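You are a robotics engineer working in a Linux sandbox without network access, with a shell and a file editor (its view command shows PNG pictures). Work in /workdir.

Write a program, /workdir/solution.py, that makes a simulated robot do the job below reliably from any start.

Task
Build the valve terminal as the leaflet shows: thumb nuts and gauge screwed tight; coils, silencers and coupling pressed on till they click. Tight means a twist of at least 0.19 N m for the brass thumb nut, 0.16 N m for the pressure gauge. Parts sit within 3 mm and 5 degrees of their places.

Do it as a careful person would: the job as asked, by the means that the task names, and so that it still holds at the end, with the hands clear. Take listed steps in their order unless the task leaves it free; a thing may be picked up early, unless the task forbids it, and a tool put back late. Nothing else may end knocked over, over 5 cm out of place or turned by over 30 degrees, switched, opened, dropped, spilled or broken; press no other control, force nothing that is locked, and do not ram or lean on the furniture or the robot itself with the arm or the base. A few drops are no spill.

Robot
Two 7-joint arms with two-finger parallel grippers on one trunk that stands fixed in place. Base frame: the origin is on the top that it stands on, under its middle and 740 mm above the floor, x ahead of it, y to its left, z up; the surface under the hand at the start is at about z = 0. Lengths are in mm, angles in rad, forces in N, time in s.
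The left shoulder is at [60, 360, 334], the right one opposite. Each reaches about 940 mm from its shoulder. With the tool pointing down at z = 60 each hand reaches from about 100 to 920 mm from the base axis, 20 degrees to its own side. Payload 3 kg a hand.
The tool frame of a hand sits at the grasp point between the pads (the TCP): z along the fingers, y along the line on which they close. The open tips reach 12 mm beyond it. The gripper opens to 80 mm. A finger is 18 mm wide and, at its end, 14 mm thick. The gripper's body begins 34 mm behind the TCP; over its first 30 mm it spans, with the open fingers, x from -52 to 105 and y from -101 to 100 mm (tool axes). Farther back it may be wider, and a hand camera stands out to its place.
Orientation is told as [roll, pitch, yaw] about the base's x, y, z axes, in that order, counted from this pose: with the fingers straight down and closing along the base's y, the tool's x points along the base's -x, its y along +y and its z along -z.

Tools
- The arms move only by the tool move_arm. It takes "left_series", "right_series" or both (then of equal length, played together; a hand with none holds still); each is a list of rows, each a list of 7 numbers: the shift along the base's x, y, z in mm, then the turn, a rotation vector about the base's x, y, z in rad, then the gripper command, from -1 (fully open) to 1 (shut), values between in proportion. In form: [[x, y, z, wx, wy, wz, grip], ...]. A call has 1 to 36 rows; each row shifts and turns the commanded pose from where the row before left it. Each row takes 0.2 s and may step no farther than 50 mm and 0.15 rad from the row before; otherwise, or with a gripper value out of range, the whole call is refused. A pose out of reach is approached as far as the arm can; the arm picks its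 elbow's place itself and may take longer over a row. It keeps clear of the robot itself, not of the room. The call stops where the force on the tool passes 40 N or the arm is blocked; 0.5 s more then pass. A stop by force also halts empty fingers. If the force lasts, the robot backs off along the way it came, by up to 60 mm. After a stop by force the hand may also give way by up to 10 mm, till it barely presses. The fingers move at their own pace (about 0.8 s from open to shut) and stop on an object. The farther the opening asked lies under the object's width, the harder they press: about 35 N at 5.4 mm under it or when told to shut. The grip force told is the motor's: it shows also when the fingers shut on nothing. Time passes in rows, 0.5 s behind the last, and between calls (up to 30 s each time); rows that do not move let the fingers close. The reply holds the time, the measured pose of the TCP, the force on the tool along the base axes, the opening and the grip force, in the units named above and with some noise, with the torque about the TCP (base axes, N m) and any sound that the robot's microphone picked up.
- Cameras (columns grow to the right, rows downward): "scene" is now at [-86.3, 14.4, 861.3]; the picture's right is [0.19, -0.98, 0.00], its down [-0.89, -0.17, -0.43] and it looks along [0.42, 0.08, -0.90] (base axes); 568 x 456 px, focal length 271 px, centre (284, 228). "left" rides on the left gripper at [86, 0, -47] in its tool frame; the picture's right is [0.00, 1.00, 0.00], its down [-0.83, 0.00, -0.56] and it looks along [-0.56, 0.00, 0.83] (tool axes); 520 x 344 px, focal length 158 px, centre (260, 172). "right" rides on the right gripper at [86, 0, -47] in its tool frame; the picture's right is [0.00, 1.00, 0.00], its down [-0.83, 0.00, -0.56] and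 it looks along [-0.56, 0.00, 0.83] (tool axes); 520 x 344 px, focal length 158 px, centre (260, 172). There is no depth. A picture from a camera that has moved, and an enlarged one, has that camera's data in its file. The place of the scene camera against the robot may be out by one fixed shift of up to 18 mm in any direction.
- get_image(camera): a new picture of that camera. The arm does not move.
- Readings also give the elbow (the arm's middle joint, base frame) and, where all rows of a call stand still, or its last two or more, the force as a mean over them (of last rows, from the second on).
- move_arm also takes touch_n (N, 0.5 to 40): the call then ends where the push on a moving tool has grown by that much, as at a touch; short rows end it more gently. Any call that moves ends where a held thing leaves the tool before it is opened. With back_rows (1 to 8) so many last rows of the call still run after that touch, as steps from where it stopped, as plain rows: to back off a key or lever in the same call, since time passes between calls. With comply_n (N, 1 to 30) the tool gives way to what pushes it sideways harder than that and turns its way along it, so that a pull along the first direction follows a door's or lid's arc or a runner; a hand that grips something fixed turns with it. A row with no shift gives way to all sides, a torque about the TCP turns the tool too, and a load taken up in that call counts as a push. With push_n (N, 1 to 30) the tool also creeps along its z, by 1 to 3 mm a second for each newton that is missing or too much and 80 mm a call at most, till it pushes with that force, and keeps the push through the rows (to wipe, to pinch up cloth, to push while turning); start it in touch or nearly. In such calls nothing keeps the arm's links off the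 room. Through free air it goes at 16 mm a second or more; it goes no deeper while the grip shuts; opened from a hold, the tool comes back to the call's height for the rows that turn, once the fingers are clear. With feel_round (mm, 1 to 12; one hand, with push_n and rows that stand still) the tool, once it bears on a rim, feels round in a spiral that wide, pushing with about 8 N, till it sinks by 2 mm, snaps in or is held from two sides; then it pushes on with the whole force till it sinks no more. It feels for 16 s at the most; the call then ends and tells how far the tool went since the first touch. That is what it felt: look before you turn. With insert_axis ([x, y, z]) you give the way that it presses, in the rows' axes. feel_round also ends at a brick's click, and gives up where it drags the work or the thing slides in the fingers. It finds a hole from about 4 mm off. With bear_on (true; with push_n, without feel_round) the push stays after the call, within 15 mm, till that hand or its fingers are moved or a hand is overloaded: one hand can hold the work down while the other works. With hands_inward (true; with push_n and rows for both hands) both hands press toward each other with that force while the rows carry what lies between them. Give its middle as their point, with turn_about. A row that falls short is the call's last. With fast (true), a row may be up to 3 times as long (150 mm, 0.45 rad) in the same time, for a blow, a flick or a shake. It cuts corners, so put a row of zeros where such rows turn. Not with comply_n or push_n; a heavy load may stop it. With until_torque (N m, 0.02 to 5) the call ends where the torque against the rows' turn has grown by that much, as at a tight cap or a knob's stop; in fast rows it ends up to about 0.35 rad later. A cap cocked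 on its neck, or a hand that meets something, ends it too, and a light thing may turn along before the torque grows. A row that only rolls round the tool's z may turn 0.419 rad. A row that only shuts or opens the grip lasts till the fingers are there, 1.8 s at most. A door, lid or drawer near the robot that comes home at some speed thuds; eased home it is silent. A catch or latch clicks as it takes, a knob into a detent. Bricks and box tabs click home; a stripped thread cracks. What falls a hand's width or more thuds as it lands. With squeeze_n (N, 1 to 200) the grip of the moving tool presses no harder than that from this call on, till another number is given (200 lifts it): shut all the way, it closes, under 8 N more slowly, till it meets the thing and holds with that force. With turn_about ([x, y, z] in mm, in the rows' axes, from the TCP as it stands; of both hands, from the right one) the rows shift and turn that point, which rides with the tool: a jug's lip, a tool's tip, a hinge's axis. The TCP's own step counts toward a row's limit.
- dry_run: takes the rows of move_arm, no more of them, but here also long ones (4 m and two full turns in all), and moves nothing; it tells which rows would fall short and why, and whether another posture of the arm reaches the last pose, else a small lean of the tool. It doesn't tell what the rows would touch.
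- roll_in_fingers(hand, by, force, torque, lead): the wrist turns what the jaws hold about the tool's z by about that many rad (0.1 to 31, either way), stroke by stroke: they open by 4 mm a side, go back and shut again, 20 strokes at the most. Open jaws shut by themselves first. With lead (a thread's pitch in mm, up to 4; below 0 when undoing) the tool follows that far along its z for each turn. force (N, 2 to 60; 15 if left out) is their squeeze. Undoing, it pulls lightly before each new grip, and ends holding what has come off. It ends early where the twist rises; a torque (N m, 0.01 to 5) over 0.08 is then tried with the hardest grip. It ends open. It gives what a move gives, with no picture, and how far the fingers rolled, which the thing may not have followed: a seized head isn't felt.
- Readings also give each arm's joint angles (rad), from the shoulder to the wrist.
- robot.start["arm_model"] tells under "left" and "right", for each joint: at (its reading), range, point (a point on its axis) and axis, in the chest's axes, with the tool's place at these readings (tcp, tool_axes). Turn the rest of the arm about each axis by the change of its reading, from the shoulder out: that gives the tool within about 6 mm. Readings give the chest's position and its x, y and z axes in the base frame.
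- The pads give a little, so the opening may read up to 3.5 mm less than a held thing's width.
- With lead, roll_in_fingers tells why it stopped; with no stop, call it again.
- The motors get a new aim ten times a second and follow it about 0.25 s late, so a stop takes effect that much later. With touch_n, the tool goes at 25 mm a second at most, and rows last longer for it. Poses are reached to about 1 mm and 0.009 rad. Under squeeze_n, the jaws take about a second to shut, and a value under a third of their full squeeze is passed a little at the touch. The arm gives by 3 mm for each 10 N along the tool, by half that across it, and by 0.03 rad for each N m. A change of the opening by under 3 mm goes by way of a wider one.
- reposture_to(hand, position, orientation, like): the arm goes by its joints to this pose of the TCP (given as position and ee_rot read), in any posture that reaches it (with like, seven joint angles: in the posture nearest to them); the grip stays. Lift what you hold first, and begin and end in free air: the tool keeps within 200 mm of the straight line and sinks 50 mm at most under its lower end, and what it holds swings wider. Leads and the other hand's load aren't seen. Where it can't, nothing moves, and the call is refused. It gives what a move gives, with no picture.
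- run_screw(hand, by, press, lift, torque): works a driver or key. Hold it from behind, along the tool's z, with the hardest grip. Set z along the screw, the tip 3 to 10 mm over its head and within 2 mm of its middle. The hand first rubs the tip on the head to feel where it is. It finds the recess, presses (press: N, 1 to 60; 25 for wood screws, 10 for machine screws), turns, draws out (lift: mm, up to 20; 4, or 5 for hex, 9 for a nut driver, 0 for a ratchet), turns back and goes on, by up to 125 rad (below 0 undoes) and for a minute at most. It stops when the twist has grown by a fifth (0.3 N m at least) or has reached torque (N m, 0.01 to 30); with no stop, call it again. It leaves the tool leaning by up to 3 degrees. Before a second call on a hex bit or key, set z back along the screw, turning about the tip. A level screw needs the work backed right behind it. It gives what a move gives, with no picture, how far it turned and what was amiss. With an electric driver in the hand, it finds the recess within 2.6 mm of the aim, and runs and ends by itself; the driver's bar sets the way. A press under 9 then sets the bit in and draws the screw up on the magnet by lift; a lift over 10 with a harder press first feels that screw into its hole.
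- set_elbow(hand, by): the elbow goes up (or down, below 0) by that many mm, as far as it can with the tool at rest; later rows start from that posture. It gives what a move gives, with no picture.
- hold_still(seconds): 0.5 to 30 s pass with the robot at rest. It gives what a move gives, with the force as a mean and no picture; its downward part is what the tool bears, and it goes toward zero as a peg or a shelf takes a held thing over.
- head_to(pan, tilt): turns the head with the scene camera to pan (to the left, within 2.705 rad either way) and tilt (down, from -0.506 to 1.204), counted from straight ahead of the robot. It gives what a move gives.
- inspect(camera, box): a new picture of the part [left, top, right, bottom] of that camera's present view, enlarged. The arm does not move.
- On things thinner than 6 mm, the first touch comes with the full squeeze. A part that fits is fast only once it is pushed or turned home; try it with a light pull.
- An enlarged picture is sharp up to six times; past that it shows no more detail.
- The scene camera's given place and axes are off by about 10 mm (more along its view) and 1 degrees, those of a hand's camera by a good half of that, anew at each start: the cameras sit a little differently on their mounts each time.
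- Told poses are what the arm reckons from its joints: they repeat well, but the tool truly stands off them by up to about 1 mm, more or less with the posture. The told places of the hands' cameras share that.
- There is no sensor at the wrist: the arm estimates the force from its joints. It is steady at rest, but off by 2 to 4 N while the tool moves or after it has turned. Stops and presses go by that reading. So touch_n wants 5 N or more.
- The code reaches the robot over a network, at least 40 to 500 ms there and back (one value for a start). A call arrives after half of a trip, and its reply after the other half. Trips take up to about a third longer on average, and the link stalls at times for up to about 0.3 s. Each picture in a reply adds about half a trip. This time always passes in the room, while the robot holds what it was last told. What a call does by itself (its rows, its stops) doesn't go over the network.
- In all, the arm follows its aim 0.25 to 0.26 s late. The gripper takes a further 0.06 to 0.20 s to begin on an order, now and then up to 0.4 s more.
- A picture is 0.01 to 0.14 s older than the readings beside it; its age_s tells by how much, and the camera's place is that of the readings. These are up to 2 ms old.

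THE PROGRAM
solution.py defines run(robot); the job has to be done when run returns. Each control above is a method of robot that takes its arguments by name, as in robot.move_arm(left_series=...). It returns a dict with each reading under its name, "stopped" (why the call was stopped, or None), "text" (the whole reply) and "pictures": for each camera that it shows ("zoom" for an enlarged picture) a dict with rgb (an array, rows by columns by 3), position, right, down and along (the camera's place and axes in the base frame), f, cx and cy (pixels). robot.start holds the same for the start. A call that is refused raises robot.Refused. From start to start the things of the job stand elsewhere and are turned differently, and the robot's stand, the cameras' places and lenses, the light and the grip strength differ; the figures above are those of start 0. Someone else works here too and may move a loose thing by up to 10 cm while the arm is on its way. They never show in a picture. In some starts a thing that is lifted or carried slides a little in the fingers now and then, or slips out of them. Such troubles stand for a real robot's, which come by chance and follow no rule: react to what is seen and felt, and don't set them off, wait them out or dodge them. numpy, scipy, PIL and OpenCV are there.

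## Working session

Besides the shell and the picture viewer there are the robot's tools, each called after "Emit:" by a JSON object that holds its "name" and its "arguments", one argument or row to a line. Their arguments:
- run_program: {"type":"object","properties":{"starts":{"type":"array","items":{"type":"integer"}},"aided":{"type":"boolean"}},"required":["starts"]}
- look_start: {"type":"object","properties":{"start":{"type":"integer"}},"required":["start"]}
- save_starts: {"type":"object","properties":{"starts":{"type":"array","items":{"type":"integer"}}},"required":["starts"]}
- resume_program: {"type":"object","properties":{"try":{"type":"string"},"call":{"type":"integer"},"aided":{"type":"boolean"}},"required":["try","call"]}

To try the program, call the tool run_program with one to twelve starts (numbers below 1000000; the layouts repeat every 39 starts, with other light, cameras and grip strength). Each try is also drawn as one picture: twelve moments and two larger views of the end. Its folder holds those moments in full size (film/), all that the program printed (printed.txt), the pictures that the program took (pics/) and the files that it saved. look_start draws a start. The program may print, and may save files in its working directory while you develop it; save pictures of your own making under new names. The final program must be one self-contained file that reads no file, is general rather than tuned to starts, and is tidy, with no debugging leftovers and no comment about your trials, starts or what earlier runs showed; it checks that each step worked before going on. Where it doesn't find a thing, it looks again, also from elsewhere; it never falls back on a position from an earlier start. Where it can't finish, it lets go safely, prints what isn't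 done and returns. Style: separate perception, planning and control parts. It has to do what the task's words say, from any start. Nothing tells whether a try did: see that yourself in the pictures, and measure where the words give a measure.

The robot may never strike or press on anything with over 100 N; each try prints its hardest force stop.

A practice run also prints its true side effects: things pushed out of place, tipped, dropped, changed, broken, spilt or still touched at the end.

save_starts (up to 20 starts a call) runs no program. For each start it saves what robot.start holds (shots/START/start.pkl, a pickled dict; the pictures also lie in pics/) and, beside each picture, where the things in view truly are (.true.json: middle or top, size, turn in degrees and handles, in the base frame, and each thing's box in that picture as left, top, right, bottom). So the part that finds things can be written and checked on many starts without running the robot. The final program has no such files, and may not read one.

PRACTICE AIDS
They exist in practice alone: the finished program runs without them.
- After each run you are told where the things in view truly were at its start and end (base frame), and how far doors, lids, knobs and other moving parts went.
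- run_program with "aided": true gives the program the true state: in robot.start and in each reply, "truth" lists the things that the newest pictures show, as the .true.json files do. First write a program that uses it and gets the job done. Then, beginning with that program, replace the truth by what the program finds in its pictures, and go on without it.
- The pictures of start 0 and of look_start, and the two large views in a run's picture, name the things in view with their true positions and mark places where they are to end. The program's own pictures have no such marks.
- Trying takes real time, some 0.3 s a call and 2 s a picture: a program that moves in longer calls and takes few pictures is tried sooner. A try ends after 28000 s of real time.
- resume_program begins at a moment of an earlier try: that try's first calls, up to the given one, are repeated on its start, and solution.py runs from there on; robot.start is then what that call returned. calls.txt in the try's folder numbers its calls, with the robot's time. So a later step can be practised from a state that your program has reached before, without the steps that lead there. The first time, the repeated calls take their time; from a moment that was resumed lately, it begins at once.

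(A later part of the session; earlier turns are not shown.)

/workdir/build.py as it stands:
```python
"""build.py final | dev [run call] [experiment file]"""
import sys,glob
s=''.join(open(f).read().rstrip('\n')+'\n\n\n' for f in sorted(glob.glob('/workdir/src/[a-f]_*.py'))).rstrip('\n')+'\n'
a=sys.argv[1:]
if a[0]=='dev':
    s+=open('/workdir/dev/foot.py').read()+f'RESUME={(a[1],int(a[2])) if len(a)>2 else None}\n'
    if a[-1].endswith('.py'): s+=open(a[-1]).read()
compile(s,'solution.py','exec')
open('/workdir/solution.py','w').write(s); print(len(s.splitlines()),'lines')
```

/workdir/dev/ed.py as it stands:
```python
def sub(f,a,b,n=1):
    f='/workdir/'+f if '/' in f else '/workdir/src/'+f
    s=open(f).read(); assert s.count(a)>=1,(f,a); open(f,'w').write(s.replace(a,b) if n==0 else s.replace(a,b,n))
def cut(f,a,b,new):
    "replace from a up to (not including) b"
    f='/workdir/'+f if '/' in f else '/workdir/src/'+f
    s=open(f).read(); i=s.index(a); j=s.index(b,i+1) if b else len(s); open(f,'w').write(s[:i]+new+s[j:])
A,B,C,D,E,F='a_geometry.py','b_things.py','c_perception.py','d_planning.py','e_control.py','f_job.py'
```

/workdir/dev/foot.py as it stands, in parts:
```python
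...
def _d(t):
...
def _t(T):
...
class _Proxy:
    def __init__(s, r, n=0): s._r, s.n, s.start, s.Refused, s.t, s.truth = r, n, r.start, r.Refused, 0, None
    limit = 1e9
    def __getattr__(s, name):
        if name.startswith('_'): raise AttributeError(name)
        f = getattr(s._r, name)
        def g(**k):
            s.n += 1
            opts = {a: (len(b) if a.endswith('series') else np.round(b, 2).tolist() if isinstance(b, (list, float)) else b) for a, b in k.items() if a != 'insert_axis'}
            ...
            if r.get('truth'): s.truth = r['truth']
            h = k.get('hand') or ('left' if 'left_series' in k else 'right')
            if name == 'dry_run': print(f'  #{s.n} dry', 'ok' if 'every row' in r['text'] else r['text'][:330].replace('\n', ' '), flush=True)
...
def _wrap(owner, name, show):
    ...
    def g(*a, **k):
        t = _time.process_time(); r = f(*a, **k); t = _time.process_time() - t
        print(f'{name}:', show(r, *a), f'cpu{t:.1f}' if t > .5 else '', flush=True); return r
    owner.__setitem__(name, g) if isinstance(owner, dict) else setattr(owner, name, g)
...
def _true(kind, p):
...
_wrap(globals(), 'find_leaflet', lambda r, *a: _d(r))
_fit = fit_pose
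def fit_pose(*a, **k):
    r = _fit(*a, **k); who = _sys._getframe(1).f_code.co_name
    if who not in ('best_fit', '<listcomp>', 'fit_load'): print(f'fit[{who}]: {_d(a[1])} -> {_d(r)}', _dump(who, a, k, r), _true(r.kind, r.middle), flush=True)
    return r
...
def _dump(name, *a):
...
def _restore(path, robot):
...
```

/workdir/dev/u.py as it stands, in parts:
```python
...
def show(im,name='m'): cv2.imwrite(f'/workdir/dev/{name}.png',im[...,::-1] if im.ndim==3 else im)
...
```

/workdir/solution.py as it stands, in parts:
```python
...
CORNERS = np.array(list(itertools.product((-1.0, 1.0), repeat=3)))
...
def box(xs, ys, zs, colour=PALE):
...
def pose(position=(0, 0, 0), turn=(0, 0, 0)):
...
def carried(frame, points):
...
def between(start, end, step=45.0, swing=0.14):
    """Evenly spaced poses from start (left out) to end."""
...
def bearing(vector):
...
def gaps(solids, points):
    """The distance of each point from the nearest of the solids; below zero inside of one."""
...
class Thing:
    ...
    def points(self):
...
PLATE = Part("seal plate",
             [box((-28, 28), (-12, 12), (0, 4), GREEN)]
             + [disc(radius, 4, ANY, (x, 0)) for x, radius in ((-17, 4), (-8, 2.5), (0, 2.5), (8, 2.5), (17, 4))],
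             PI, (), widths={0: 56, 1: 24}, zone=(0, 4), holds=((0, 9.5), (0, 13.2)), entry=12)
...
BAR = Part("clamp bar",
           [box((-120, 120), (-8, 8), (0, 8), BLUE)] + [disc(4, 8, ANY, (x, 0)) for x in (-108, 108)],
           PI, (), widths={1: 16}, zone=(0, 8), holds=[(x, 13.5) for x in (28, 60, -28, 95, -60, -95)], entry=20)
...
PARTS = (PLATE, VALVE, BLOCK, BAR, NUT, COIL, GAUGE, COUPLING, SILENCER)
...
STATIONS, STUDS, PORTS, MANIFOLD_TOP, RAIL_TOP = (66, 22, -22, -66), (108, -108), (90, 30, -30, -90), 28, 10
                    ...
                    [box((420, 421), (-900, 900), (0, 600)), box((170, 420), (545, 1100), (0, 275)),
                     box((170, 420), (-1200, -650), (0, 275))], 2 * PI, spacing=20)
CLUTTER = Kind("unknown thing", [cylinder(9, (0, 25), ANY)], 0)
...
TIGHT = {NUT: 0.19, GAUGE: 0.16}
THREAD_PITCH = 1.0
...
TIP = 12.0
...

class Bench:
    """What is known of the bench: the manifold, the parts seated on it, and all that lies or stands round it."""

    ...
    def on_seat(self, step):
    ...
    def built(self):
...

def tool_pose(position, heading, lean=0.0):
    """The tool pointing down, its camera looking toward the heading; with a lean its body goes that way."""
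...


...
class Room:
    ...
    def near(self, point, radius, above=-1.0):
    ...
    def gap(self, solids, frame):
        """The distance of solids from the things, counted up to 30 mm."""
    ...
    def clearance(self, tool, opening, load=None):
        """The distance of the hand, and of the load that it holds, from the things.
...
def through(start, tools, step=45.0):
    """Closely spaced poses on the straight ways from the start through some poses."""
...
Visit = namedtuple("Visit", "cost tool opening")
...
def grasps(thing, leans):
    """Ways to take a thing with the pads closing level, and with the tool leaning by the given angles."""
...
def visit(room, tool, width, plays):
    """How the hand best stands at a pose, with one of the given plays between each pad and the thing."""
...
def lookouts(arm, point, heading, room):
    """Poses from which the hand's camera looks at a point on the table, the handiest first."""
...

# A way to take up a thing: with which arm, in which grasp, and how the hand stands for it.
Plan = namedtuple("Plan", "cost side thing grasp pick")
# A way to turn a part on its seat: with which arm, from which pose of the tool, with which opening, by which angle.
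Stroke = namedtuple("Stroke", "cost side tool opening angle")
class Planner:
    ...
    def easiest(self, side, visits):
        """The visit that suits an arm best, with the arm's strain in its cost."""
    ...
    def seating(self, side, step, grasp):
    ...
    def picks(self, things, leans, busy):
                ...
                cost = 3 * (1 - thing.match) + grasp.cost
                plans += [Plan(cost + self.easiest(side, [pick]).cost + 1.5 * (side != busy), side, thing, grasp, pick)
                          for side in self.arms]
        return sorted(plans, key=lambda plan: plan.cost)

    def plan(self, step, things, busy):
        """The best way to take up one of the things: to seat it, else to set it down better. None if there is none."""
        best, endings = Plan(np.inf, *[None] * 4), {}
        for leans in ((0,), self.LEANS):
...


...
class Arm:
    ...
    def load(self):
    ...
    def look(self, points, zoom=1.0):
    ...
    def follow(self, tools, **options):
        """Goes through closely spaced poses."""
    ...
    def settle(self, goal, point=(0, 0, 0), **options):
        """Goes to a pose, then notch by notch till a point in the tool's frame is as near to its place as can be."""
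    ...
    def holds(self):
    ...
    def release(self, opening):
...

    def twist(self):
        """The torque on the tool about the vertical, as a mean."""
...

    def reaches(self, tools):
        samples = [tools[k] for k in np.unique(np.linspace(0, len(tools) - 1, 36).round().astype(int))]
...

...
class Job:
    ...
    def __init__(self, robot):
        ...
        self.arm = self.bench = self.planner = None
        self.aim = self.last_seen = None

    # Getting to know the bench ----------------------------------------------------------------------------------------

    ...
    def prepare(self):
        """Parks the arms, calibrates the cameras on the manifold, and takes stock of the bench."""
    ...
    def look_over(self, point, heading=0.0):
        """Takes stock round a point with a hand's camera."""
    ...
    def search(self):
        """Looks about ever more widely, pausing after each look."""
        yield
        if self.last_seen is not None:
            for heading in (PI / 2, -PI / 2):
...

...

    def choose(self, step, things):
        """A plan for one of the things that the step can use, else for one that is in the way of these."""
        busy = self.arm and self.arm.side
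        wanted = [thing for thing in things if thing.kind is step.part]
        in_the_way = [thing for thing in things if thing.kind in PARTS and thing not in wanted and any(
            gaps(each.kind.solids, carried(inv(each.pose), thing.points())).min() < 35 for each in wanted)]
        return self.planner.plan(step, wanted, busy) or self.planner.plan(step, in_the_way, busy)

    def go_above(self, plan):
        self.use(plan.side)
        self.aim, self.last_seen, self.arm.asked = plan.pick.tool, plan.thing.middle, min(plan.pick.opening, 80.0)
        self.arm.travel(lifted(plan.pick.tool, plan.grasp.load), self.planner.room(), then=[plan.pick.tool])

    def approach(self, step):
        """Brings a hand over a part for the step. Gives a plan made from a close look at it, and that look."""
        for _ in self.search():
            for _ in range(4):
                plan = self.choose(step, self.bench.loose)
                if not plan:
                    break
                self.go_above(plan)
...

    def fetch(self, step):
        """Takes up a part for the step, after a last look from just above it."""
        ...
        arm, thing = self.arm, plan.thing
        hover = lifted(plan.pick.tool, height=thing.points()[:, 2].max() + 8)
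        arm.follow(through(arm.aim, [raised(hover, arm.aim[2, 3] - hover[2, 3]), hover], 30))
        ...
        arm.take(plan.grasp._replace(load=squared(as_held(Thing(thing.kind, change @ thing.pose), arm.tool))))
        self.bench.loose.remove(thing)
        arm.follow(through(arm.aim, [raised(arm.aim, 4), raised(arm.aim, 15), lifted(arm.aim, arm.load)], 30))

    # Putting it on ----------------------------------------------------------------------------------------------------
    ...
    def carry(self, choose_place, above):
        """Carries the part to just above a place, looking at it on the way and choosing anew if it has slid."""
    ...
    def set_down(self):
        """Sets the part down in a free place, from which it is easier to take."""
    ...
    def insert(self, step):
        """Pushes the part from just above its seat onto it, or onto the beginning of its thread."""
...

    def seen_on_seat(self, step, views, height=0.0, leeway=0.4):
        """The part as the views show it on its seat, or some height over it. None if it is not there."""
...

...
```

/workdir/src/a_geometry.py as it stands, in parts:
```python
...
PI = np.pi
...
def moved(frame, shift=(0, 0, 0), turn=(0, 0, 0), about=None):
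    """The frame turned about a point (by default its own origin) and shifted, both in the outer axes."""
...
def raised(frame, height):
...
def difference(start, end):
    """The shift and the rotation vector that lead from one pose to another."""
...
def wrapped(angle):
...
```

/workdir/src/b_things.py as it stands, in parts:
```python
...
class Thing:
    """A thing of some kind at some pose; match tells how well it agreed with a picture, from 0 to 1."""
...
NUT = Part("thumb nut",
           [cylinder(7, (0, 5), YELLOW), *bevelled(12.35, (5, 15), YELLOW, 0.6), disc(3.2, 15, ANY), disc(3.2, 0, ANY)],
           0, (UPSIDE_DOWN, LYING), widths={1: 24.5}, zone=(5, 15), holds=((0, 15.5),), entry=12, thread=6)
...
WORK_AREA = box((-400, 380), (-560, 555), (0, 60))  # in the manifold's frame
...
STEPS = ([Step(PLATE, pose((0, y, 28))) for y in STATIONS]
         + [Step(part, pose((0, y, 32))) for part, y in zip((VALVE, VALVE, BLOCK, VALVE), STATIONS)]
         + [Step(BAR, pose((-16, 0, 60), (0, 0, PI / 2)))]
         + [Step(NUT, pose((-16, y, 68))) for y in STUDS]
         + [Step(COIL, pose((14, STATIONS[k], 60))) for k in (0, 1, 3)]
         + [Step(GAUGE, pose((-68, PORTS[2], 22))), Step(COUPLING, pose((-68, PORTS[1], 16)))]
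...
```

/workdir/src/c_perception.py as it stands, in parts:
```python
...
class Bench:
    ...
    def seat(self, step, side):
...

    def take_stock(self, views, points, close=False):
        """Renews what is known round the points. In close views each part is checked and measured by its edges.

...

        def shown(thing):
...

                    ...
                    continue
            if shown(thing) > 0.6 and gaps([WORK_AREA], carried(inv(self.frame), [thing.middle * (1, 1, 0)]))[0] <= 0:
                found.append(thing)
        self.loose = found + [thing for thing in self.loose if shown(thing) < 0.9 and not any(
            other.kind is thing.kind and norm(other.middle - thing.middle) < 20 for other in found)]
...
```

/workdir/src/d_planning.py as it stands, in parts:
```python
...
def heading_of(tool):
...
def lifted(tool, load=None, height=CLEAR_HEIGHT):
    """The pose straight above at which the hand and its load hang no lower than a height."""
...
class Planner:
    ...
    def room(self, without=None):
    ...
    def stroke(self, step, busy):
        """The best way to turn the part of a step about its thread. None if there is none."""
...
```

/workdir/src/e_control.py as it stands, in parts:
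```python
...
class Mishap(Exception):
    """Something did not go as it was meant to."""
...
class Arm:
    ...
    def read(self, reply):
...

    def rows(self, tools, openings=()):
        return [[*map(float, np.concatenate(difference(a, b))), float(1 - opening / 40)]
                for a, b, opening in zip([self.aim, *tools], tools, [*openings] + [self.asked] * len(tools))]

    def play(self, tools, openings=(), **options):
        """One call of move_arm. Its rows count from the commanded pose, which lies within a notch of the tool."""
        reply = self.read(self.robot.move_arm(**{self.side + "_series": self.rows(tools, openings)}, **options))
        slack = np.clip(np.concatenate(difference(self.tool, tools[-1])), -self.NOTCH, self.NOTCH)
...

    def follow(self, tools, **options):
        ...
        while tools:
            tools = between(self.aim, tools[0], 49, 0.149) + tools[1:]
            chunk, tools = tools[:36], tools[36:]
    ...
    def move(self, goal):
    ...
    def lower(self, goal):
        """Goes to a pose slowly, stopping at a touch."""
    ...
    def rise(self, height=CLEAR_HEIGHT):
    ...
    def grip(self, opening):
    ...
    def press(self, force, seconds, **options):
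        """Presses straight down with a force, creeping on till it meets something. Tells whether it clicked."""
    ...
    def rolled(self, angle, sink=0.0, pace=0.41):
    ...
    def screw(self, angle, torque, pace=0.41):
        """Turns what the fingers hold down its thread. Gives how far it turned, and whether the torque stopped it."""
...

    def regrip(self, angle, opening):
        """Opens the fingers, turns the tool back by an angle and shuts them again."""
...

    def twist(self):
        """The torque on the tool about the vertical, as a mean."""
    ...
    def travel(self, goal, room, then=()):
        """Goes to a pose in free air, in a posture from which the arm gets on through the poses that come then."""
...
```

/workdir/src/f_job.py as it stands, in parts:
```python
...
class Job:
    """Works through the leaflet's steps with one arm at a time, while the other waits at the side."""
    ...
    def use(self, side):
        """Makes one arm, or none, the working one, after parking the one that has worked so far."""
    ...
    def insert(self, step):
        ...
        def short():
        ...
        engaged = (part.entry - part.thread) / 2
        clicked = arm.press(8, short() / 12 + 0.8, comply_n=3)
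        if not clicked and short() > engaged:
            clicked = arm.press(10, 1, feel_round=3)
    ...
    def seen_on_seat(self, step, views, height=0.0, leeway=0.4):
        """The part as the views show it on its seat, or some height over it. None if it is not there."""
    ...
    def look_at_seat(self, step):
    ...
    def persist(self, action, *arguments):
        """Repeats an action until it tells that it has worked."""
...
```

```bash
cd /workdir/dev && cat > p9.py <<'EOF'
from ed import *
cut(E,'    def rows(self, tools, openings=()):','    def play(','''    def rows(self, tools, openings=()):
        """The rows that lead through the poses, rounded as the robot does, but so that the errors don't add up."""
        totals = np.cumsum([np.concatenate(difference(a, b)) for a, b in zip([self.aim, *tools], tools)], 0)
        steps = np.diff(np.c_[totals[:, :3].round(1), totals[:, 3:].round(3)], axis=0, prepend=0)
        return np.c_[steps, 1 - np.r_[openings, [self.asked] * (len(tools) - len(openings))] / 40].tolist()

''')
sub(E,'tools[0], 49, 0.149)','tools[0], 49, 0.147)')
cut(E,'    def regrip(self, angle, opening):','    def twist(','''    def regrip(self, goal, opening):
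        """Opens the fingers, turns the tool back to a pose against the way of screwing, and shuts them again."""
        tools = [self.aim, *self.rolled(wrapped(heading_of(goal) - heading_of(self.aim) - 2) + 2), goal]
        stopped = self.play([*tools, goal], [opening] * len(tools))["stopped"]
        if stopped:
            raise Mishap(f"the {self.side} arm stopped short: {stopped}")

''')
sub(F,'''        clicked = arm.press(8, short() / 12 + 0.8, comply_n=3)
''','''        clicked, before = False, np.inf
        while not clicked and 1 < short() < before - 1:
            before, clicked = short(), arm.press(8, short() / 12 + 0.8, comply_n=3)
''')
sub('dev/foot.py',"h = k.get('hand') or ('left' if 'left_series' in k else 'right')","h = s.h = k.get('hand') or ('left' if 'left_series' in k else 'right' if 'right_series' in k else s.h)")
sub('dev/foot.py',"    limit = 1e9\n","    limit, h = 1e9, 'right'\n")
EOF
python p9.py; cat > x2.py <<'EOF'
def experiment(robot):
    j=Job(robot)
    for x in j.arms.values(): x.read(robot.start); x.aim=x.tool
    s1,s2=STEPS[9:11]
    j.bench.seated.append(Thing(NUT,j.bench.seat(s1,j.arm.side)))
    def see(step,h):
        v=j.look_at_seat(step); t=j.seen_on_seat(step,v,h,3); print('SEE',_d(t),_true(step.part,step.part.middle+j.bench.seat(step,j.arm.side)[:3,3])); return v
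    def begin(step,h):
        robot.limit=1e9
        st=j.planner.stroke(step,j.arm.side); print(st.cost,st.side,_t(st.tool),st.opening,st.angle)
        j.use(st.side); a=j.arm; a.asked=st.opening
        a.travel(lifted(st.tool),j.planner.room(),[moved(st.tool,turn=(0,0,-st.angle*k/3)) for k in range(4)])
        see(step,h); a.move(raised(st.tool,h+14)); a.lower(raised(st.tool,h)); a.grip(0)
        return st
    def down(step,st,h,to):
        a=j.arm
        while h>to+0.01:
            t,stop=a.screw(min(st.angle,(h-to)*2*PI),0.45); h-=t/2/PI
            if stop and t<0.5: break
            if h>to+0.01: a.regrip(raised(st.tool,h),st.opening)
        see(step,h)
        return h
    def stat(n=10,sec=0.5):
        r=[robot._r.hold_still(seconds=sec) for _ in range(n)]; robot.n+=n; s=j.arm.side
        v=np.array([x[s+'_wrist_torque'][2] for x in r]); print('STAT',v.mean().round(3),v.std().round(3),v,r[-1][s+'_ee_rot'],r[-1][s+'_gripper_force'])
    def roll(by,torque):
        a=j.arm; r=a.read(robot.roll_in_fingers(hand=a.side,by=by,force=30,torque=torque,lead=1)); a.aim=a.tool
    st=begin(s1,6); h1=down(s1,st,6,0.4); a=j.arm; a.grip(st.opening); a.rise()
    j.persist(j.put_on,s2)
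    st=begin(s2,6); a=j.arm; h2=down(s2,st,6,0.25); a.regrip(raised(st.tool,.3),st.opening)
    a.screw(0.8,0.45,0.1); stat(); stat(4,2.0)
    print(a.screw(2,0.2,0.1)); stat(); see(s2,0)
    print(a.screw(0.6,0.6,0.1)); stat(); see(s2,0)
    a.grip(st.opening); stat(); a.rise()
    st=begin(s1,0.4); a=j.arm; roll(4,0.25); see(s1,0); roll(2,0.6); see(s1,0); a.grip(st.opening); a.rise()
    for s in STEPS[11:15]: j.persist(j.put_on,s)
    st=begin(s,2); a=j.arm; h=down(s,st,2,0.35); a.regrip(raised(st.tool,.3),st.opening)
    a.screw(0.5,0.45,0.1); stat()
    for k in range(4):
        t,stop=a.screw(st.angle-0.5*(k==0),0.25,0.1); stat(6); see(s,0)
        a.regrip(st.tool,st.opening)
        if stop: break
    a.grip(st.opening); a.rise()
    for s3 in STEPS[15:]: j.persist(j.put_on,s3)
    st=begin(s,0); a=j.arm; stat(); a.screw(1.0,2.0,0.1); stat(); see(s,0); a.grip(st.opening); stat(); a.rise()
EOF
cd .. && python build.py dev 014_start3 472 dev/x2.py
```

```text
1917 lines
```

Emit:
{"name": "resume_program", "arguments": {
  "try": "runs/014_start3",
  "call": 472,
  "aided": true
}}

```text
start 3: the program ran to its end; ended at 1132 s after 274 calls; force stops 0; side effects: vt gauge is still touched; picture: runs/017_start3/film.png
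truly, at the start (base frame, mm): seal plate middle [276.0, 94.0, 12.0], turned -94.0 degrees; solenoid valve middle [249.0, 331.0, 26.0], turned 75.0 degrees; seal plate middle [275.0, 157.0, 12.0], turned -86.0 degrees; solenoid valve middle [189.0, 201.0, 26.0], turned 71.0 degrees; seal plate middle [281.0, 216.0, 12.0], turned -80.0 degrees; blanking block middle [497.0, 328.0, 14.0], turned 34.0 degrees; seal plate middle [275.0, 265.0, 12.0], turned -93.0 degrees; solenoid valve middle [413.0, 206.0, 26.0], turned 177.0 degrees; clamp bar middle [498.0, 35.0, 4.0], turned -97.0 degrees; brass thumb nut middle [444.0, -507.0, 8.0], turned -170.0 degrees; brass thumb nut middle [378.0, -321.0, 8.0], turned -84.0 degrees; valve coil middle [485.0, -164.0, 14.0], turned -63.0 degrees; valve coil middle [180.0, -35.0, 14.0], turned -132.0 degrees; valve coil middle [408.0, 96.0, 14.0], turned -10.0 degrees; pressure gauge middle [170.0, -98.0, 17.0], turned 105.0 degrees; silencer middle [483.0, -215.0, 23.0], turned 45.0 degrees
truly, at the end (base frame, mm): seal plate middle [355.0, -34.0, 30.0], turned -90.0 degrees; solenoid valve middle [355.0, -166.0, 57.0], turned -90.0 degrees; seal plate middle [355.0, -78.0, 30.0], turned -89.0 degrees; solenoid valve middle [355.0, -78.0, 57.0], turned -90.0 degrees; blanking block middle [355.0, -122.0, 46.0], turned -90.0 degrees; seal plate middle [355.0, -122.0, 30.0], turned 90.0 degrees; solenoid valve middle [355.0, -34.0, 57.0], turned -90.0 degrees; clamp bar middle [339.0, -100.0, 64.0], turned -90.0 degrees; brass thumb nut middle [339.0, 8.0, 75.0], turned -169.0 degrees; valve coil middle [369.0, -78.0, 74.0], turned -64.0 degrees; valve coil middle [369.0, -166.0, 74.0], turned -57.0 degrees; valve coil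 middle [369.0, -34.0, 74.0], turned 65.0 degrees; pressure gauge middle [287.0, -130.0, 39.0], turned -106.0 degrees; silencer middle [483.0, -215.0, 23.0], turned 45.0 degrees; silencer middle [249.0, -142.0, 23.0], turned 84.0 degrees; hose coupling middle [443.0, -282.0, 17.0], turned -147.0 degrees
^^^^^^^^^^^^^^^^^^
  File "solution.py", line 1354, in play
    reply = self.read(self.robot.move_arm(**{self.side + "_series": self.rows(tools, openings)}, **options))
                      ~~~~~~~~~~~~~~~~~~~^^^^^^^^^^^^^^^^^^^^^^^^^^^^^^^^^^^^^^^^^^^^^^^^^^^^^^^^^^^^^^^^^^
  File "solution.py", line 1797, in g
    try: r = f(**k)
             ~^^^^^
           ~~~~~~~~~~~~^^
Refused: the rows must be a list of 1 to 36 entries
```

```bash
cd /workdir; cat > dev/s.sh <<'EOF'
#!/bin/bash
# shorten log lines
sed -e 's/TRUE-est/TE/g; s/stopped in row/ST/; s/; the commanded pose is now the measured one//; s/until_torque/ut/; s/ (\(left\|right\) hand)//; s/ q $//; s/ q  / /' | cut -c1-${1:-200}
EOF
chmod +x dev/s.sh; grep -E "^(SEE|STAT|\(|==|trying)|until_torque|roll_in|push_n" runs/017_start3/out.txt | sed 's/ q \[[^]]*\]//' | dev/s.sh 260 | tail -n +8
```

```text
  #492 t713  {left: 11, ut: 0.45} [337.9, 8.9, 84.2] [0.0, -0.007, 2.513] F [-10.4, 3.7, 1.3] T 0.32 o 23.4
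  #494 t720  {left: 11, ut: 0.45} [337.4, 9.2, 83.4] [-0.002, -0.005, 2.567] F [-14.5, 4.4, 2.6] T 0.06 o 24.1
SEE nut(339.0,8.6,68.5 y-0.2 t0.0 m0.96) TE [-0.3 -1.   0.5] y58.0 t0
== put_on 10 thumb nut call 497 t723
  #523 t773  {right: 9, push_n: 8, comply_n: 3} [339.8, -207.9, 89.6] [0.0, -0.007, 0.005] F [-4.3, -1.9, 8.9] T -0.04 o 23.8
SEE nut(338.6,-207.0,73.7 y-0.2 t0.0 m0.98) TE [ 0.3 -1.   5.5] y-156.0 t0
  #538 t808  {left: 11, ut: 0.45} [339.2, -208.3, 89.0] [-0.005, 0.005, 2.318] F [2.5, -1.2, -1.0] T 0.27 o 24.1
  #540 t816  {left: 11, ut: 0.45} [338.9, -207.8, 88.3] [0.0, 0.002, 2.315] F [-1.0, -2.3, -0.6] T 0.13 o 23.4
  #542 t823  {left: 11, ut: 0.45} [338.9, -207.6, 87.0] [-0.004, -0.002, 2.312] F [-6.2, 3.2, -2.4] T 0.12 o 23.8
  #544 t831  {left: 11, ut: 0.45} [338.6, -207.5, 86.8] [-0.002, 0.002, 2.312] F [-7.4, 5.1, -0.8] T 0.01 o 23.8
  #546 t838  {left: 11, ut: 0.45} [339.6, -208.4, 86.1] [-0.002, 0.003, 2.313] F [-4.0, -1.9, -2.3] T 0.05 o 23.8
  #548 t846  {left: 11, ut: 0.45} [338.6, -207.4, 86.1] [0.0, 0.002, 2.311] F [-7.4, 2.6, 1.5] T 0.12 o 24.1
  #550 t853  {left: 11, ut: 0.45} [338.6, -207.6, 84.6] [0.0, 0.004, 2.318] F [-5.5, -3.2, -1.4] T 0.04 o 23.4
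  #552 t860  {left: 11, ut: 0.45} [338.7, -207.7, 84.4] [0.0, 0.004, 2.314] F [-2.1, 0.4, 2.5] T -0.09 o 23.8
  #554 t866  {left: 3, ut: 0.45} [339.0, -207.8, 84.0] [-0.002, 0.0, -0.47] F [-0.2, -2.4, 0.4] T -0.13 o 23.8
SEE nut(338.7,-206.9,68.0 y-0.2 t0.0 m0.99) TE [ 0.3 -1.  -0.5] y-64.0 t0
  #557 t871  {left: 9, ut: 0.45} [340.5, -208.6, 84.0] [0.002, -0.003, -0.363] F [3.3, -3.0, 3.4] T 0.12 o 24.1
STAT 0.064 0.014 [0.03 0.06 0.08 0.07 0.07 0.06 0.07 0.08 0.06 0.06] [0.003, -0.005, -0.365] 40.1
STAT 0.06 0.019 [0.05 0.09 0.06 0.04] [0.003, -0.005, -0.365] 39.5
  #572 t894  {left: 21, ut: 0.2} [340.3, -208.7, 84.0] [0.002, -0.005, -0.494] F [-1.9, -0.7, -2.5] T 0.13 o 24.1 ST 3: the torque grew by the amount asked
(np.float64(0.13099600002733336), True)
STAT 0.243 0.066 [0.11 0.13 0.22 0.27 0.29 0.3  0.3  0.28 0.28 0.25] [0.002, -0.005, -0.494] 39.9
SEE nut(338.6,-207.1,67.8 y-0.2 t0.0 m0.99) TE [ 0.3 -1.  -0.5] y-117.0 t0
  #584 t907  {left: 6, ut: 0.6} [339.8, -209.0, 84.0] [0.001, -0.007, -1.085] F [-2.8, -0.2, -1.2] T 0.0 o 23.4
(np.float64(0.5910030000264996), False)
STAT -0.06 0.043 [-0.02 -0.11  0.   -0.04 -0.01 -0.07 -0.04 -0.09 -0.14 -0.08] [0.002, -0.007, -1.091] 40.3
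SEE nut(338.8,-207.0,67.7 y-0.2 t0.0 m0.96) TE [ 0.3 -1.  -0.5] y-136.0 t0
STAT -0.184 0.014 [-0.2  -0.2  -0.2  -0.2  -0.17 -0.17 -0.16 -0.18 -0.18 -0.18] [0.002, -0.007, -1.091] 0.1
SEE nut(338.8,9.0,68.2 y-0.2 t0.1 m0.91) TE [-0.3 -1.   0.5] y58.0 t0
  #614 t957 roll_in_fingers {hand: left, by: 4, force: 30, torque: 0.25, lead: 1} [339.4, 8.8, 84.0] [-0.002, -0.007, -1.925] F [-5.3, 0.3, -1.9] T -0.01 o 37.6 fingers rolled: 3.456 strokes: 3 stopped: the twist at the wrist rose to the torque asked for
SEE nut(339.2,9.1,68.0 y-0.2 t0.0 m0.95) TE [-0.3 -1.  -0.5] y-154.0 t0
  #616 t967 roll_in_fingers {hand: left, by: 2, force: 30, torque: 0.6, lead: 1} [339.1, 7.9, 84.7] [0.008, -0.002, 2.358] F [-4.7, 2.1, 0.0] T 0.26 o 37.0 fingers rolled: 2.007 strokes: 2
SEE nut(338.8,8.5,68.1 y-0.2 t0.0 m0.98) TE [-0.3 -1.  -0.5] y-169.0 t0
== put_on 11 valve coil call 619 t970
  #639 t1000  {left: 16, push_n: 8, comply_n: 3} [367.7, -34.0, 82.9] [0.002, 0.002, 0.0] F [0.9, 2.5, 7.3] T -0.03 o 23.8 heard: snap
== put_on 12 valve coil call 642 t1003
  #663 t1028  {left: 16, push_n: 8, comply_n: 3} [368.7, -77.9, 82.9] [0.004, 0.002, -0.787] F [-1.5, 0.9, 8.1] T 0.03 o 23.8 heard: snap
== put_on 13 valve coil call 666 t1031
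  #688 t1058  {left: 16, push_n: 8, comply_n: 3} [369.1, -166.0, 84.7] [0.004, 0.036, 0.014] F [-1.3, -0.9, 3.1] T 0.2 o 24.1
  #689 t1059  {left: 5, push_n: 8, comply_n: 3} [369.2, -165.9, 83.1] [0.003, 0.035, 0.014] F [-2.6, 1.5, 8.3] T 0.23 o 24.1 heard: snap
== put_on 14 pressure gauge call 692 t1062
  #714 t1087  {left: 8, push_n: 8, comply_n: 3} [286.9, -130.0, 60.1] [-0.002, 0.016, -0.389] F [-1.2, 0.4, 6.8] T 0.12 o 34.6
SEE gauge(287.0,-128.9,23.3 y-0.2 t0.1 m0.85) TE [ 0.1 -1.1  1.5] y158.0 t0
  #728 t1102  {left: 11, ut: 0.45} [286.9, -129.5, 58.4] [0.002, 0.007, 2.309] F [-3.6, 1.4, 0.3] T -0.05 o 34.6
  #730 t1109  {left: 11, ut: 0.45} [286.7, -129.5, 58.5] [-0.005, 0.007, 2.314] F [-5.6, 3.4, -0.4] T 0.22 o 34.6
  #732 t1115  {left: 4, ut: 0.45} [287.4, -130.4, 58.0] [-0.005, 0.005, -1.131] F [-1.2, -3.5, -1.3] T 0.12 o 34.6
SEE gauge(286.7,-129.0,22.8 y-0.2 t0.0 m0.95) TE [ 0.1 -1.1  0.5] y-77.0 t0
  #735 t1121  {left: 6, ut: 0.45} [287.6, -130.1, 57.6] [0.003, 0.009, -0.065] F [-2.8, -2.4, -1.7] T -0.05 o 34.6
STAT -0.046 0.009 [-0.05 -0.05 -0.05 -0.03 -0.05 -0.04 -0.05 -0.06 -0.03 -0.05] [0.002, 0.007, -0.065] 40.1
  #746 move_arm {'left_series': 40, 'ut': 0.25} REFUSED the rows must be a list of 1 to 36 entries
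    stopped = self.play(self.rolled(-angle, angle / (2 * PI) * THREAD_PITCH, pace), ut=torque)["stopped"]
```

```bash
cd /workdir/dev && cat > p10.py <<'EOF'
from ed import *
sub(D,'''# A way to take up a thing: with which arm, in which grasp, and how the hand stands for it.
Plan = namedtuple("Plan", "cost side thing grasp pick")
''','''# A way to get a thing: with which arm, how the hand stands for it, and either its grasp or by how much it is dragged.
Plan = namedtuple("Plan", "cost side thing pick grasp drag", defaults=[None] * 5)
''')
sub(D,"side, thing, grasp, pick)\n","side, thing, pick, grasp)\n")
sub(D,"Plan(np.inf, *[None] * 4), {}","Plan(np.inf), {}")
open('/workdir/src/'+D,'a').write('''
    def drag(self, things):
        """The best way to drag a flat thing under the fingertips to where it can be taken. None if there is none."""
        plans = []
        for thing, side in itertools.product([thing for thing in things if thing.kind in (BAR, PLATE)], (-1, 1)):
            room, part = self.room(without=thing).near(thing.middle, 400), thing.kind
            tool = tool_pose(thing.middle + (0, 0, part.size[2] / 2 + TIP), bearing(thing.pose[:3, 0]) + side * PI / 2)
            pick, margin = Visit(0, tool, min(part.size[0] - 30, 40)), min(room.gap(part.solids, thing.pose), 5) - 0.5
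            for way in map(level, np.arange(12) * PI / 6):
                for length in range(0, 130, 8):
                    there = Thing(part, moved(thing.pose, length * way))
                    if room.gap(part.solids, there.pose) < margin or room.clearance(moved(tool, length * way),
                                                                                    pick.opening) < 1.5:
                        break
                    cost = length / 30 + min(visit(room, each.tool, each.width, (9, 5)).cost + each.cost
                                             for each in grasps(there, (0,)))
                    plans += [Plan(cost + self.easiest(side, [pick]).cost, side, thing, pick, drag=length * way)
                              for side in self.arms if cost < np.inf]
        return min([plan for plan in plans if plan.cost < np.inf], key=lambda plan: plan.cost, default=None)
''')
cut(E,'    def twist(self):','    def reaches(','')
sub(F,'''        self.aim = self.last_seen = None
''','''        self.aim = self.last_seen = None
        self.astray, self.failures = False, 0
''')
sub(F,'''        """Looks about ever more widely, pausing after each look."""
        yield
''','''        """Looks about ever more widely, pausing after each look. A part that has gone astray is looked for first."""
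        if self.astray:
            self.look_over(self.last_seen, heading_of(self.arm.tool))
            self.astray = False
        yield
''')
cut(F,'    def choose(self, step, things):','    def approach(','''    def choose(self, step, things):
        """A plan for one of the things that the step can use, else for one that is in the way of these."""
        busy, parts = self.arm and self.arm.side, [thing for thing in things if thing.kind in PARTS]
        wanted = [thing for thing in parts if thing.kind is step.part]
        plan = (self.planner.plan(step, [thing for thing in parts if thing.middle[2] > MANIFOLD_TOP + 1], busy)
                or self.planner.plan(step, wanted, busy) or self.planner.drag(wanted))
        for reach in (35, 110):
            plan = plan or self.planner.plan(step, [thing for thing in parts if thing.kind is not step.part and any(
                gaps(each.kind.solids, carried(inv(each.pose), thing.points())).min() < reach
                for each in self.bench.loose if each.kind is step.part)], busy)
        if wanted and not plan:
            self.last_seen = wanted[0].middle
        return plan

    def go_above(self, plan):
        self.use(plan.side)
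        self.aim, self.last_seen, self.arm.asked = plan.pick.tool, plan.thing.middle, min(plan.pick.opening, 80.0)
        self.arm.travel(lifted(self.aim, plan.grasp and plan.grasp.load), self.planner.room(), then=[self.aim])

''')
cut(F,'    def fetch(self, step):','        hover = lifted','''    def drag(self, plan):
        """Presses on a part with the fingertips and draws it over the table."""
        arm, tool = self.arm, plan.pick.tool
        arm.follow(through(arm.aim, [raised(tool, arm.aim[2, 3] - tool[2, 3]), raised(tool, 10)], 30))
        arm.lower(raised(tool, 4))
        arm.press(7, 1.4)
        arm.play(between(arm.aim, moved(arm.aim, plan.drag), 5), push_n=7)
        self.bench.loose.remove(plan.thing)
        self.bench.loose.append(Thing(plan.thing.kind, moved(plan.thing.pose, plan.drag)))
        arm.rise()

    def fetch(self, plan, views):
        """Takes up a part, after a last look from just above it."""
        arm, thing = self.arm, plan.thing
''')
sub(F,'''        self.bench.loose.remove(thing)
        arm.follow(''','''        self.bench.loose.remove(thing)
        self.failures = 0
        arm.follow(''')
cut(F,'    def seen_on_seat(',None,'''    def sight_on_seat(self, step):
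        """The part as the hand's camera sees it on its seat or on its thread. None if it does not show there."""
        seat, part = self.bench.seat(step, self.arm.side), step.part
        views = self.arm.look(carried(seat, part.middle + CORNERS * (part.size / 2 + 14)))
        return fit_seated(views, Thing(part, seat), [each for each in self.bench.built()
                                                     if each is not self.bench.on_seat(step)])

    def confirm(self, step):
        """Makes sure that the part is on its seat, looking from other sides if need be."""
        arm, seat = self.arm, self.bench.seat(step, self.arm.side)
        self.last_seen, self.astray = seat[:3, 3], True
        arm.rise()
        others = lookouts(arm.links, seat[:3, 3], heading_of(arm.tool) + PI / 2, self.planner.room())
        for _, tool in [(0, arm.aim), *itertools.islice(others, 0, 4, 3)]:
            if tool is not arm.aim:
                arm.travel(tool, self.planner.room())
            if self.sight_on_seat(step):
                self.bench.seated.append(Thing(step.part, raised(seat, step.part.thread)))
                self.astray = False
                return True
        raise Mishap(f"the {step.part.name} is not seen on its seat")

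    def put_on(self, step):
        """Gets a part and puts it on. Tells whether it did, or only moved a part to get at it better."""
        if not (self.arm and self.arm.grasp):
            plan, views = self.approach(step)
            if not plan.grasp:
                self.drag(plan)
                return False
            self.fetch(plan, views)
        arm, part = self.arm, step.part
        place = arm.load.kind is part and self.failures < 2 and self.carry(
            lambda: self.planner.seating(arm.side, step, arm.grasp), part.entry - part.thread + 5)
        if not place:
            self.set_down()
            return False
        self.insert(step)
        arm.release(place.opening)
        return self.confirm(step)

    # Screwing ---------------------------------------------------------------------------------------------------------

    def grip_on_thread(self, step, height):
        """Grips the part where it stands on its thread, at a height over its seat. Gives the way to turn it."""
        stroke = self.planner.stroke(step, self.arm and self.arm.side)
        if not stroke:
            raise LookupError(f"neither hand can turn the {step.part.name}")
        self.use(stroke.side)
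        arm, self.aim, self.arm.asked = self.arm, stroke.tool, stroke.opening
        sweep = [moved(stroke.tool, turn=(0, 0, -angle)) for angle in np.linspace(0, stroke.angle, 4)]
        arm.travel(lifted(stroke.tool), self.planner.room(), then=sweep)
        arm.settle(raised(stroke.tool, height + 16))
        arm.lower(raised(stroke.tool, height))
        arm.grip(0)
        if abs(arm.opening - step.part.widths[1]) > 3.5:
            raise Mishap(f"the fingers closed to {arm.opening} mm on the {step.part.name}")
        return stroke

    def run_down(self, step, stroke, gap):
        """Turns the gripped part till, by the count of its turns, only a gap is left under it."""
        arm, thing = self.arm, self.bench.on_seat(step)
        while (height := thing.pose[2, 3] - step.seat[2, 3]) > gap + 0.05:
            turned, stopped = arm.screw(min(stroke.angle, (height - gap) / THREAD_PITCH * 2 * PI), 0.45)
            thing.pose = raised(thing.pose, -turned / (2 * PI) * THREAD_PITCH)
            arm.regrip(raised(stroke.tool, thing.pose[2, 3] - step.seat[2, 3]), stroke.opening)
            if stopped and turned < 0.8:
                break

    def tighten(self, step, stroke):
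        """Turns the gripped part slowly till, twice in a row, a fresh grip at once meets more than the twist asked.

        The arm's reading of the twist wanders, hence the margin. It shrinks if the pads slip before it is reached.
        """
        arm, firm, total = self.arm, 0, 0.0
        while firm < 2 and total < 4 * PI:
            margin = np.interp(total, (PI, 3 * PI), (0.14, 0.03))
            turned, stopped = arm.screw(min(stroke.angle, 2.0), TIGHT[step.part] + margin, pace=0.1)
            firm, total = firm + 1 if stopped and turned < 0.6 else 0, total + max(turned, 0.3)
            arm.regrip(stroke.tool, stroke.opening)
        return firm == 2

    def screw(self, step, tight):
        """Screws a part down till it nearly bears on its seat, and then tight if asked."""
        thing = self.bench.on_seat(step)
        stroke = self.grip_on_thread(step, thing.pose[2, 3] - step.seat[2, 3])
        self.run_down(step, stroke, 0.3)
        firm = tight and self.tighten(step, stroke)
        self.arm.grip(stroke.opening)
        self.arm.rise()
        seen = self.sight_on_seat(step)
        if seen and seen.pose[2, 3] > step.seat[2, 3] + 1.5:
            thing.pose = seen.pose
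            raise Mishap(f"the {step.part.name} stays {seen.pose[2, 3] - step.seat[2, 3]:.1f} mm over its seat")
        if tight and not firm:
            raise Mishap(f"the twist on the {step.part.name} does not rise to {TIGHT[step.part]} N m")
        return True

    # The whole --------------------------------------------------------------------------------------------------------

    def recover(self, mishap):
        """Backs away after a mishap, with open fingers unless they still hold their part."""
        print(f"trying again: {mishap}")
        arm = self.arm
        if not arm:
            return
        if self.aim is not None:
            self.planner.setbacks.append((arm.side, self.aim))
        self.failures += 1
        if arm.grasp and not arm.holds():
            self.last_seen, self.astray = arm.tool[:3, 3], True
        if arm.asked == 0 and not arm.holds():
            arm.release(arm.opening + 8)
        arm.play(between(arm.aim, lifted(arm.aim, arm.load), 15))

    def persist(self, action, *arguments):
        """Repeats an action until it tells that it has worked."""
        for _ in range(self.ATTEMPTS):
            try:
                if action(*arguments):
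                    return
            except (Mishap, self.robot.Refused) as mishap:
                self.recover(mishap)
        raise LookupError("too many attempts have failed")

    def build(self):
        while self.agenda:
            work, step = self.agenda[0]
            self.last_seen = None
            if work is PUT_ON:
                self.persist(self.put_on, step)
            else:
                self.persist(self.screw, step, work is TIGHTEN)
            self.agenda.pop(0)

    def withdraw(self):
        """Sets down what the hand may still hold, and parks the arm."""
        if self.arm and self.arm.grasp:
            self.set_down()
        self.use(None)
        return True


def run(robot):
    job = Job(robot)
    for stage in ((job.prepare, job.build), (lambda: job.persist(job.withdraw),)):
        try:
            for action in stage:
                action()
        except (Mishap, LookupError, robot.Refused) as trouble:
            print(f"giving up: {trouble}")
    for work, step in job.agenda:
        print(f"not done: {work} the {step.part.name}")
''')
sub(F,"        self.astray, self.failures = False, 0\n","        self.agenda, self.astray, self.failures = list(agenda()), False, 0\n")
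sub(F,"if work is PUT_ON","if work == PUT_ON")
sub(F,"work is TIGHTEN","work == TIGHTEN")
sub(D,'''def tool_pose(''','''PUT_ON, RUN_DOWN, TIGHTEN = "put on", "run down", "tighten"


def agenda():
    """The work in its order. One nut alone would lever the bar up, so it is tightened only when both are down."""
    first_nut, second_nut = (step for step in STEPS if step.part is NUT)
    for step in STEPS:
        yield PUT_ON, step
        if step is first_nut:
            yield RUN_DOWN, step
        elif step.part.thread:
            yield from ((TIGHTEN, each) for each in ((step, first_nut, step) if step is second_nut else (step,)))


def tool_pose(''')
sub(D,"posture\n\n\nPUT_ON","posture\nPUT_ON")
sub(C,'''class Bench:''','''def fit_seated(views, thing, others):
    """A part as the views show it on its seat, or above it on its thread. None if they do not show it there."""
    part = thing.kind
    leeway = (0.4, 0.4, 3 if part.thread else 0.4, 0.005, 0.005, 0.02)
    fits = [fit_pose(views, Thing(part, raised(thing.pose, height)), leeway, others, reach=3.0)
            for height in range(0, part.thread + 1, 3)]
    best = max(fits, key=lambda fit: fit.match)
    shift = best.pose[:3, 3] - thing.pose[:3, 3]
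    return best if best.match > 0.45 and norm(shift[:2]) < 2.5 and shift[2] < part.thread + 2 else None


class Bench:''')
sub(B,"box((170, 420), (-1200, -650), (0, 275))]","box((170, 420), (-1200, -650), (0, 275))]")
sub('dev/foot.py',"'best_fit', '<listcomp>', 'fit_load')","'best_fit', '<listcomp>', 'fit_load', 'fit_seated')")
sub('dev/foot.py',"_fit = fit_pose\n","_wrap(globals(), 'fit_seated', lambda r, v, t, o: _dump('seated', v, t, o) + f'{_d(t)} -> {_d(r)} ' + _true(t.kind, t.middle))\n_wrap(Planner, 'drag', lambda r, *a: f'{r.side} {_t(r.pick.tool)} {r.drag}' if r else 'None')\n_wrap(Planner, 'stroke', lambda r, *a: f'{r.side} {_t(r.tool)} o{r.opening} a{r.angle:.1f} c{r.cost:.1f}' if r else 'None')\n_fit = fit_pose\n")
sub('dev/foot.py',"        print(f'{name}:', show(r, *a)","        if not (name in ('plan', 'drag') and not a[-2 if name == 'plan' else -1]): print(f'{name}:', show(r, *a)")
EOF
python p10.py; cat > x3.py <<'EOF'
def experiment(robot):
    j=Job(robot); j.prepare(); j.build()
    s=STEPS[14]; robot.limit=1e9
    st=j.grip_on_thread(s,0); j.sight_on_seat(s); j.arm.screw(min(st.angle,1.5),3.0,0.1); j.sight_on_seat(s); j.arm.grip(st.opening); j.arm.rise(); j.withdraw()
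EOF
cd .. && python build.py dev dev/x3.py && python - <<'EOF'
s=open('solution.py').read()
g={'__name__':'x'}; exec(s,g)
import glob
print(glob.glob('runs/01[23]_start3/state*'))
EOF
```

```text
2024 lines
['runs/012_start3/state_155.pkl', 'runs/012_start3/state_107.pkl', 'runs/012_start3/state_79.pkl', 'runs/012_start3/state_56.pkl', 'runs/012_start3/state_131.pkl', 'runs/012_start3/state_299.pkl', 'runs/012_start3/state_402.pkl', 'runs/012_start3/state_324.pkl', 'runs/012_start3/state_178.pkl']
```

```bash
cd /workdir && cat > dev/g.py <<'EOF'
import sys,glob,time
_s=''.join(open(f).read().rstrip('\n')+'\n\n\n' for f in sorted(glob.glob('/workdir/src/[a-f]_*.py')))+open('/workdir/dev/foot.py').read()
open('/tmp/g_src.py','w').write(_s)
exec(compile(_s,'/tmp/g_src.py','exec'))
def state(run,n):
    j=Job.__new__(Job); j.__dict__.update(_restore(f'/workdir/runs/{run}/state_{n}.pkl',None)); return j
def dump(run,n,name): return _restore(f'/workdir/runs/{run}/d_{n}_{name}.pkl',None)
EOF
cd dev && python - <<'EOF'
from ed import *
sub(C,'''            if shown(thing) > 0.6 and gaps([WORK_AREA], carried(inv(self.frame), [thing.middle * (1, 1, 0)]))[0] <= 0:
                found.append(thing)
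''','''            if shown(thing) > 0.6 and self.has_room_for(thing):
                found.append(thing)
''')
sub(C,'''    def take_stock(self''','''    def has_room_for(self, thing):
        return gaps([WORK_AREA], carried(inv(self.frame), [thing.middle * (1, 1, 0)]))[0] <= 0 and all(
            gaps(other.kind.solids, carried(inv(other.pose), [thing.middle]))[0] > 0 for other in self.built())

    def take_stock(self''')
exec(open('g.py').read())
j=state('012_start3',402); print(len(j.bench.seated),[_d(t) for t in j.bench.loose])
p=j.choose(STEPS[8],j.bench.loose)
EOF
cd .. && python build.py dev dev/x3.py
```

```text
8 ['cap(357.1,416.7,0.0 y-162.9 t0.0 m0.82)', 'cap(280.2,416.6,0.0 y-143.7 t0.0 m0.86)', 'cap(429.7,414.9,0.0 y87.6 t0.0 m0.83)', 'nut(443.9,-506.9,0.0 y135.0 t0.0 m0.89)', 'nut(378.0,-320.8,0.0 y143.3 t0.0 m0.93)', 'coil(481.7,-163.6,0.0 y147.3 t0.0 m0.78)', 'coil(407.6,95.2,0.0 y-136.8 t0.0 m0.76)', 'coil(182.8,-33.5,0.0 y90.0 t0.0 m0.78)', 'bar(495.4,34.4,0.0 y83.1 t0.0 m0.87)', 'coupling(442.8,-281.0,0.0 y146.8 t0.0 m0.88)', 'holder(271.0,-371.4,0.0 y89.9 t0.0 m0.97)', 'gauge(171.3,-95.5,0.0 y61.4 t0.0 m0.67)', 'silencer(481.4,-214.2,0.0 y76.2 t0.0 m0.60)', 'silencer(250.6,-140.6,0.0 y64.8 t0.0 m0.90)']
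plan: clamp bar of 1: None 
drag: left [495.4,34.4,20.0 h-7 l0] [-20.785  12.      0.   ] cpu7.1
2028 lines
```

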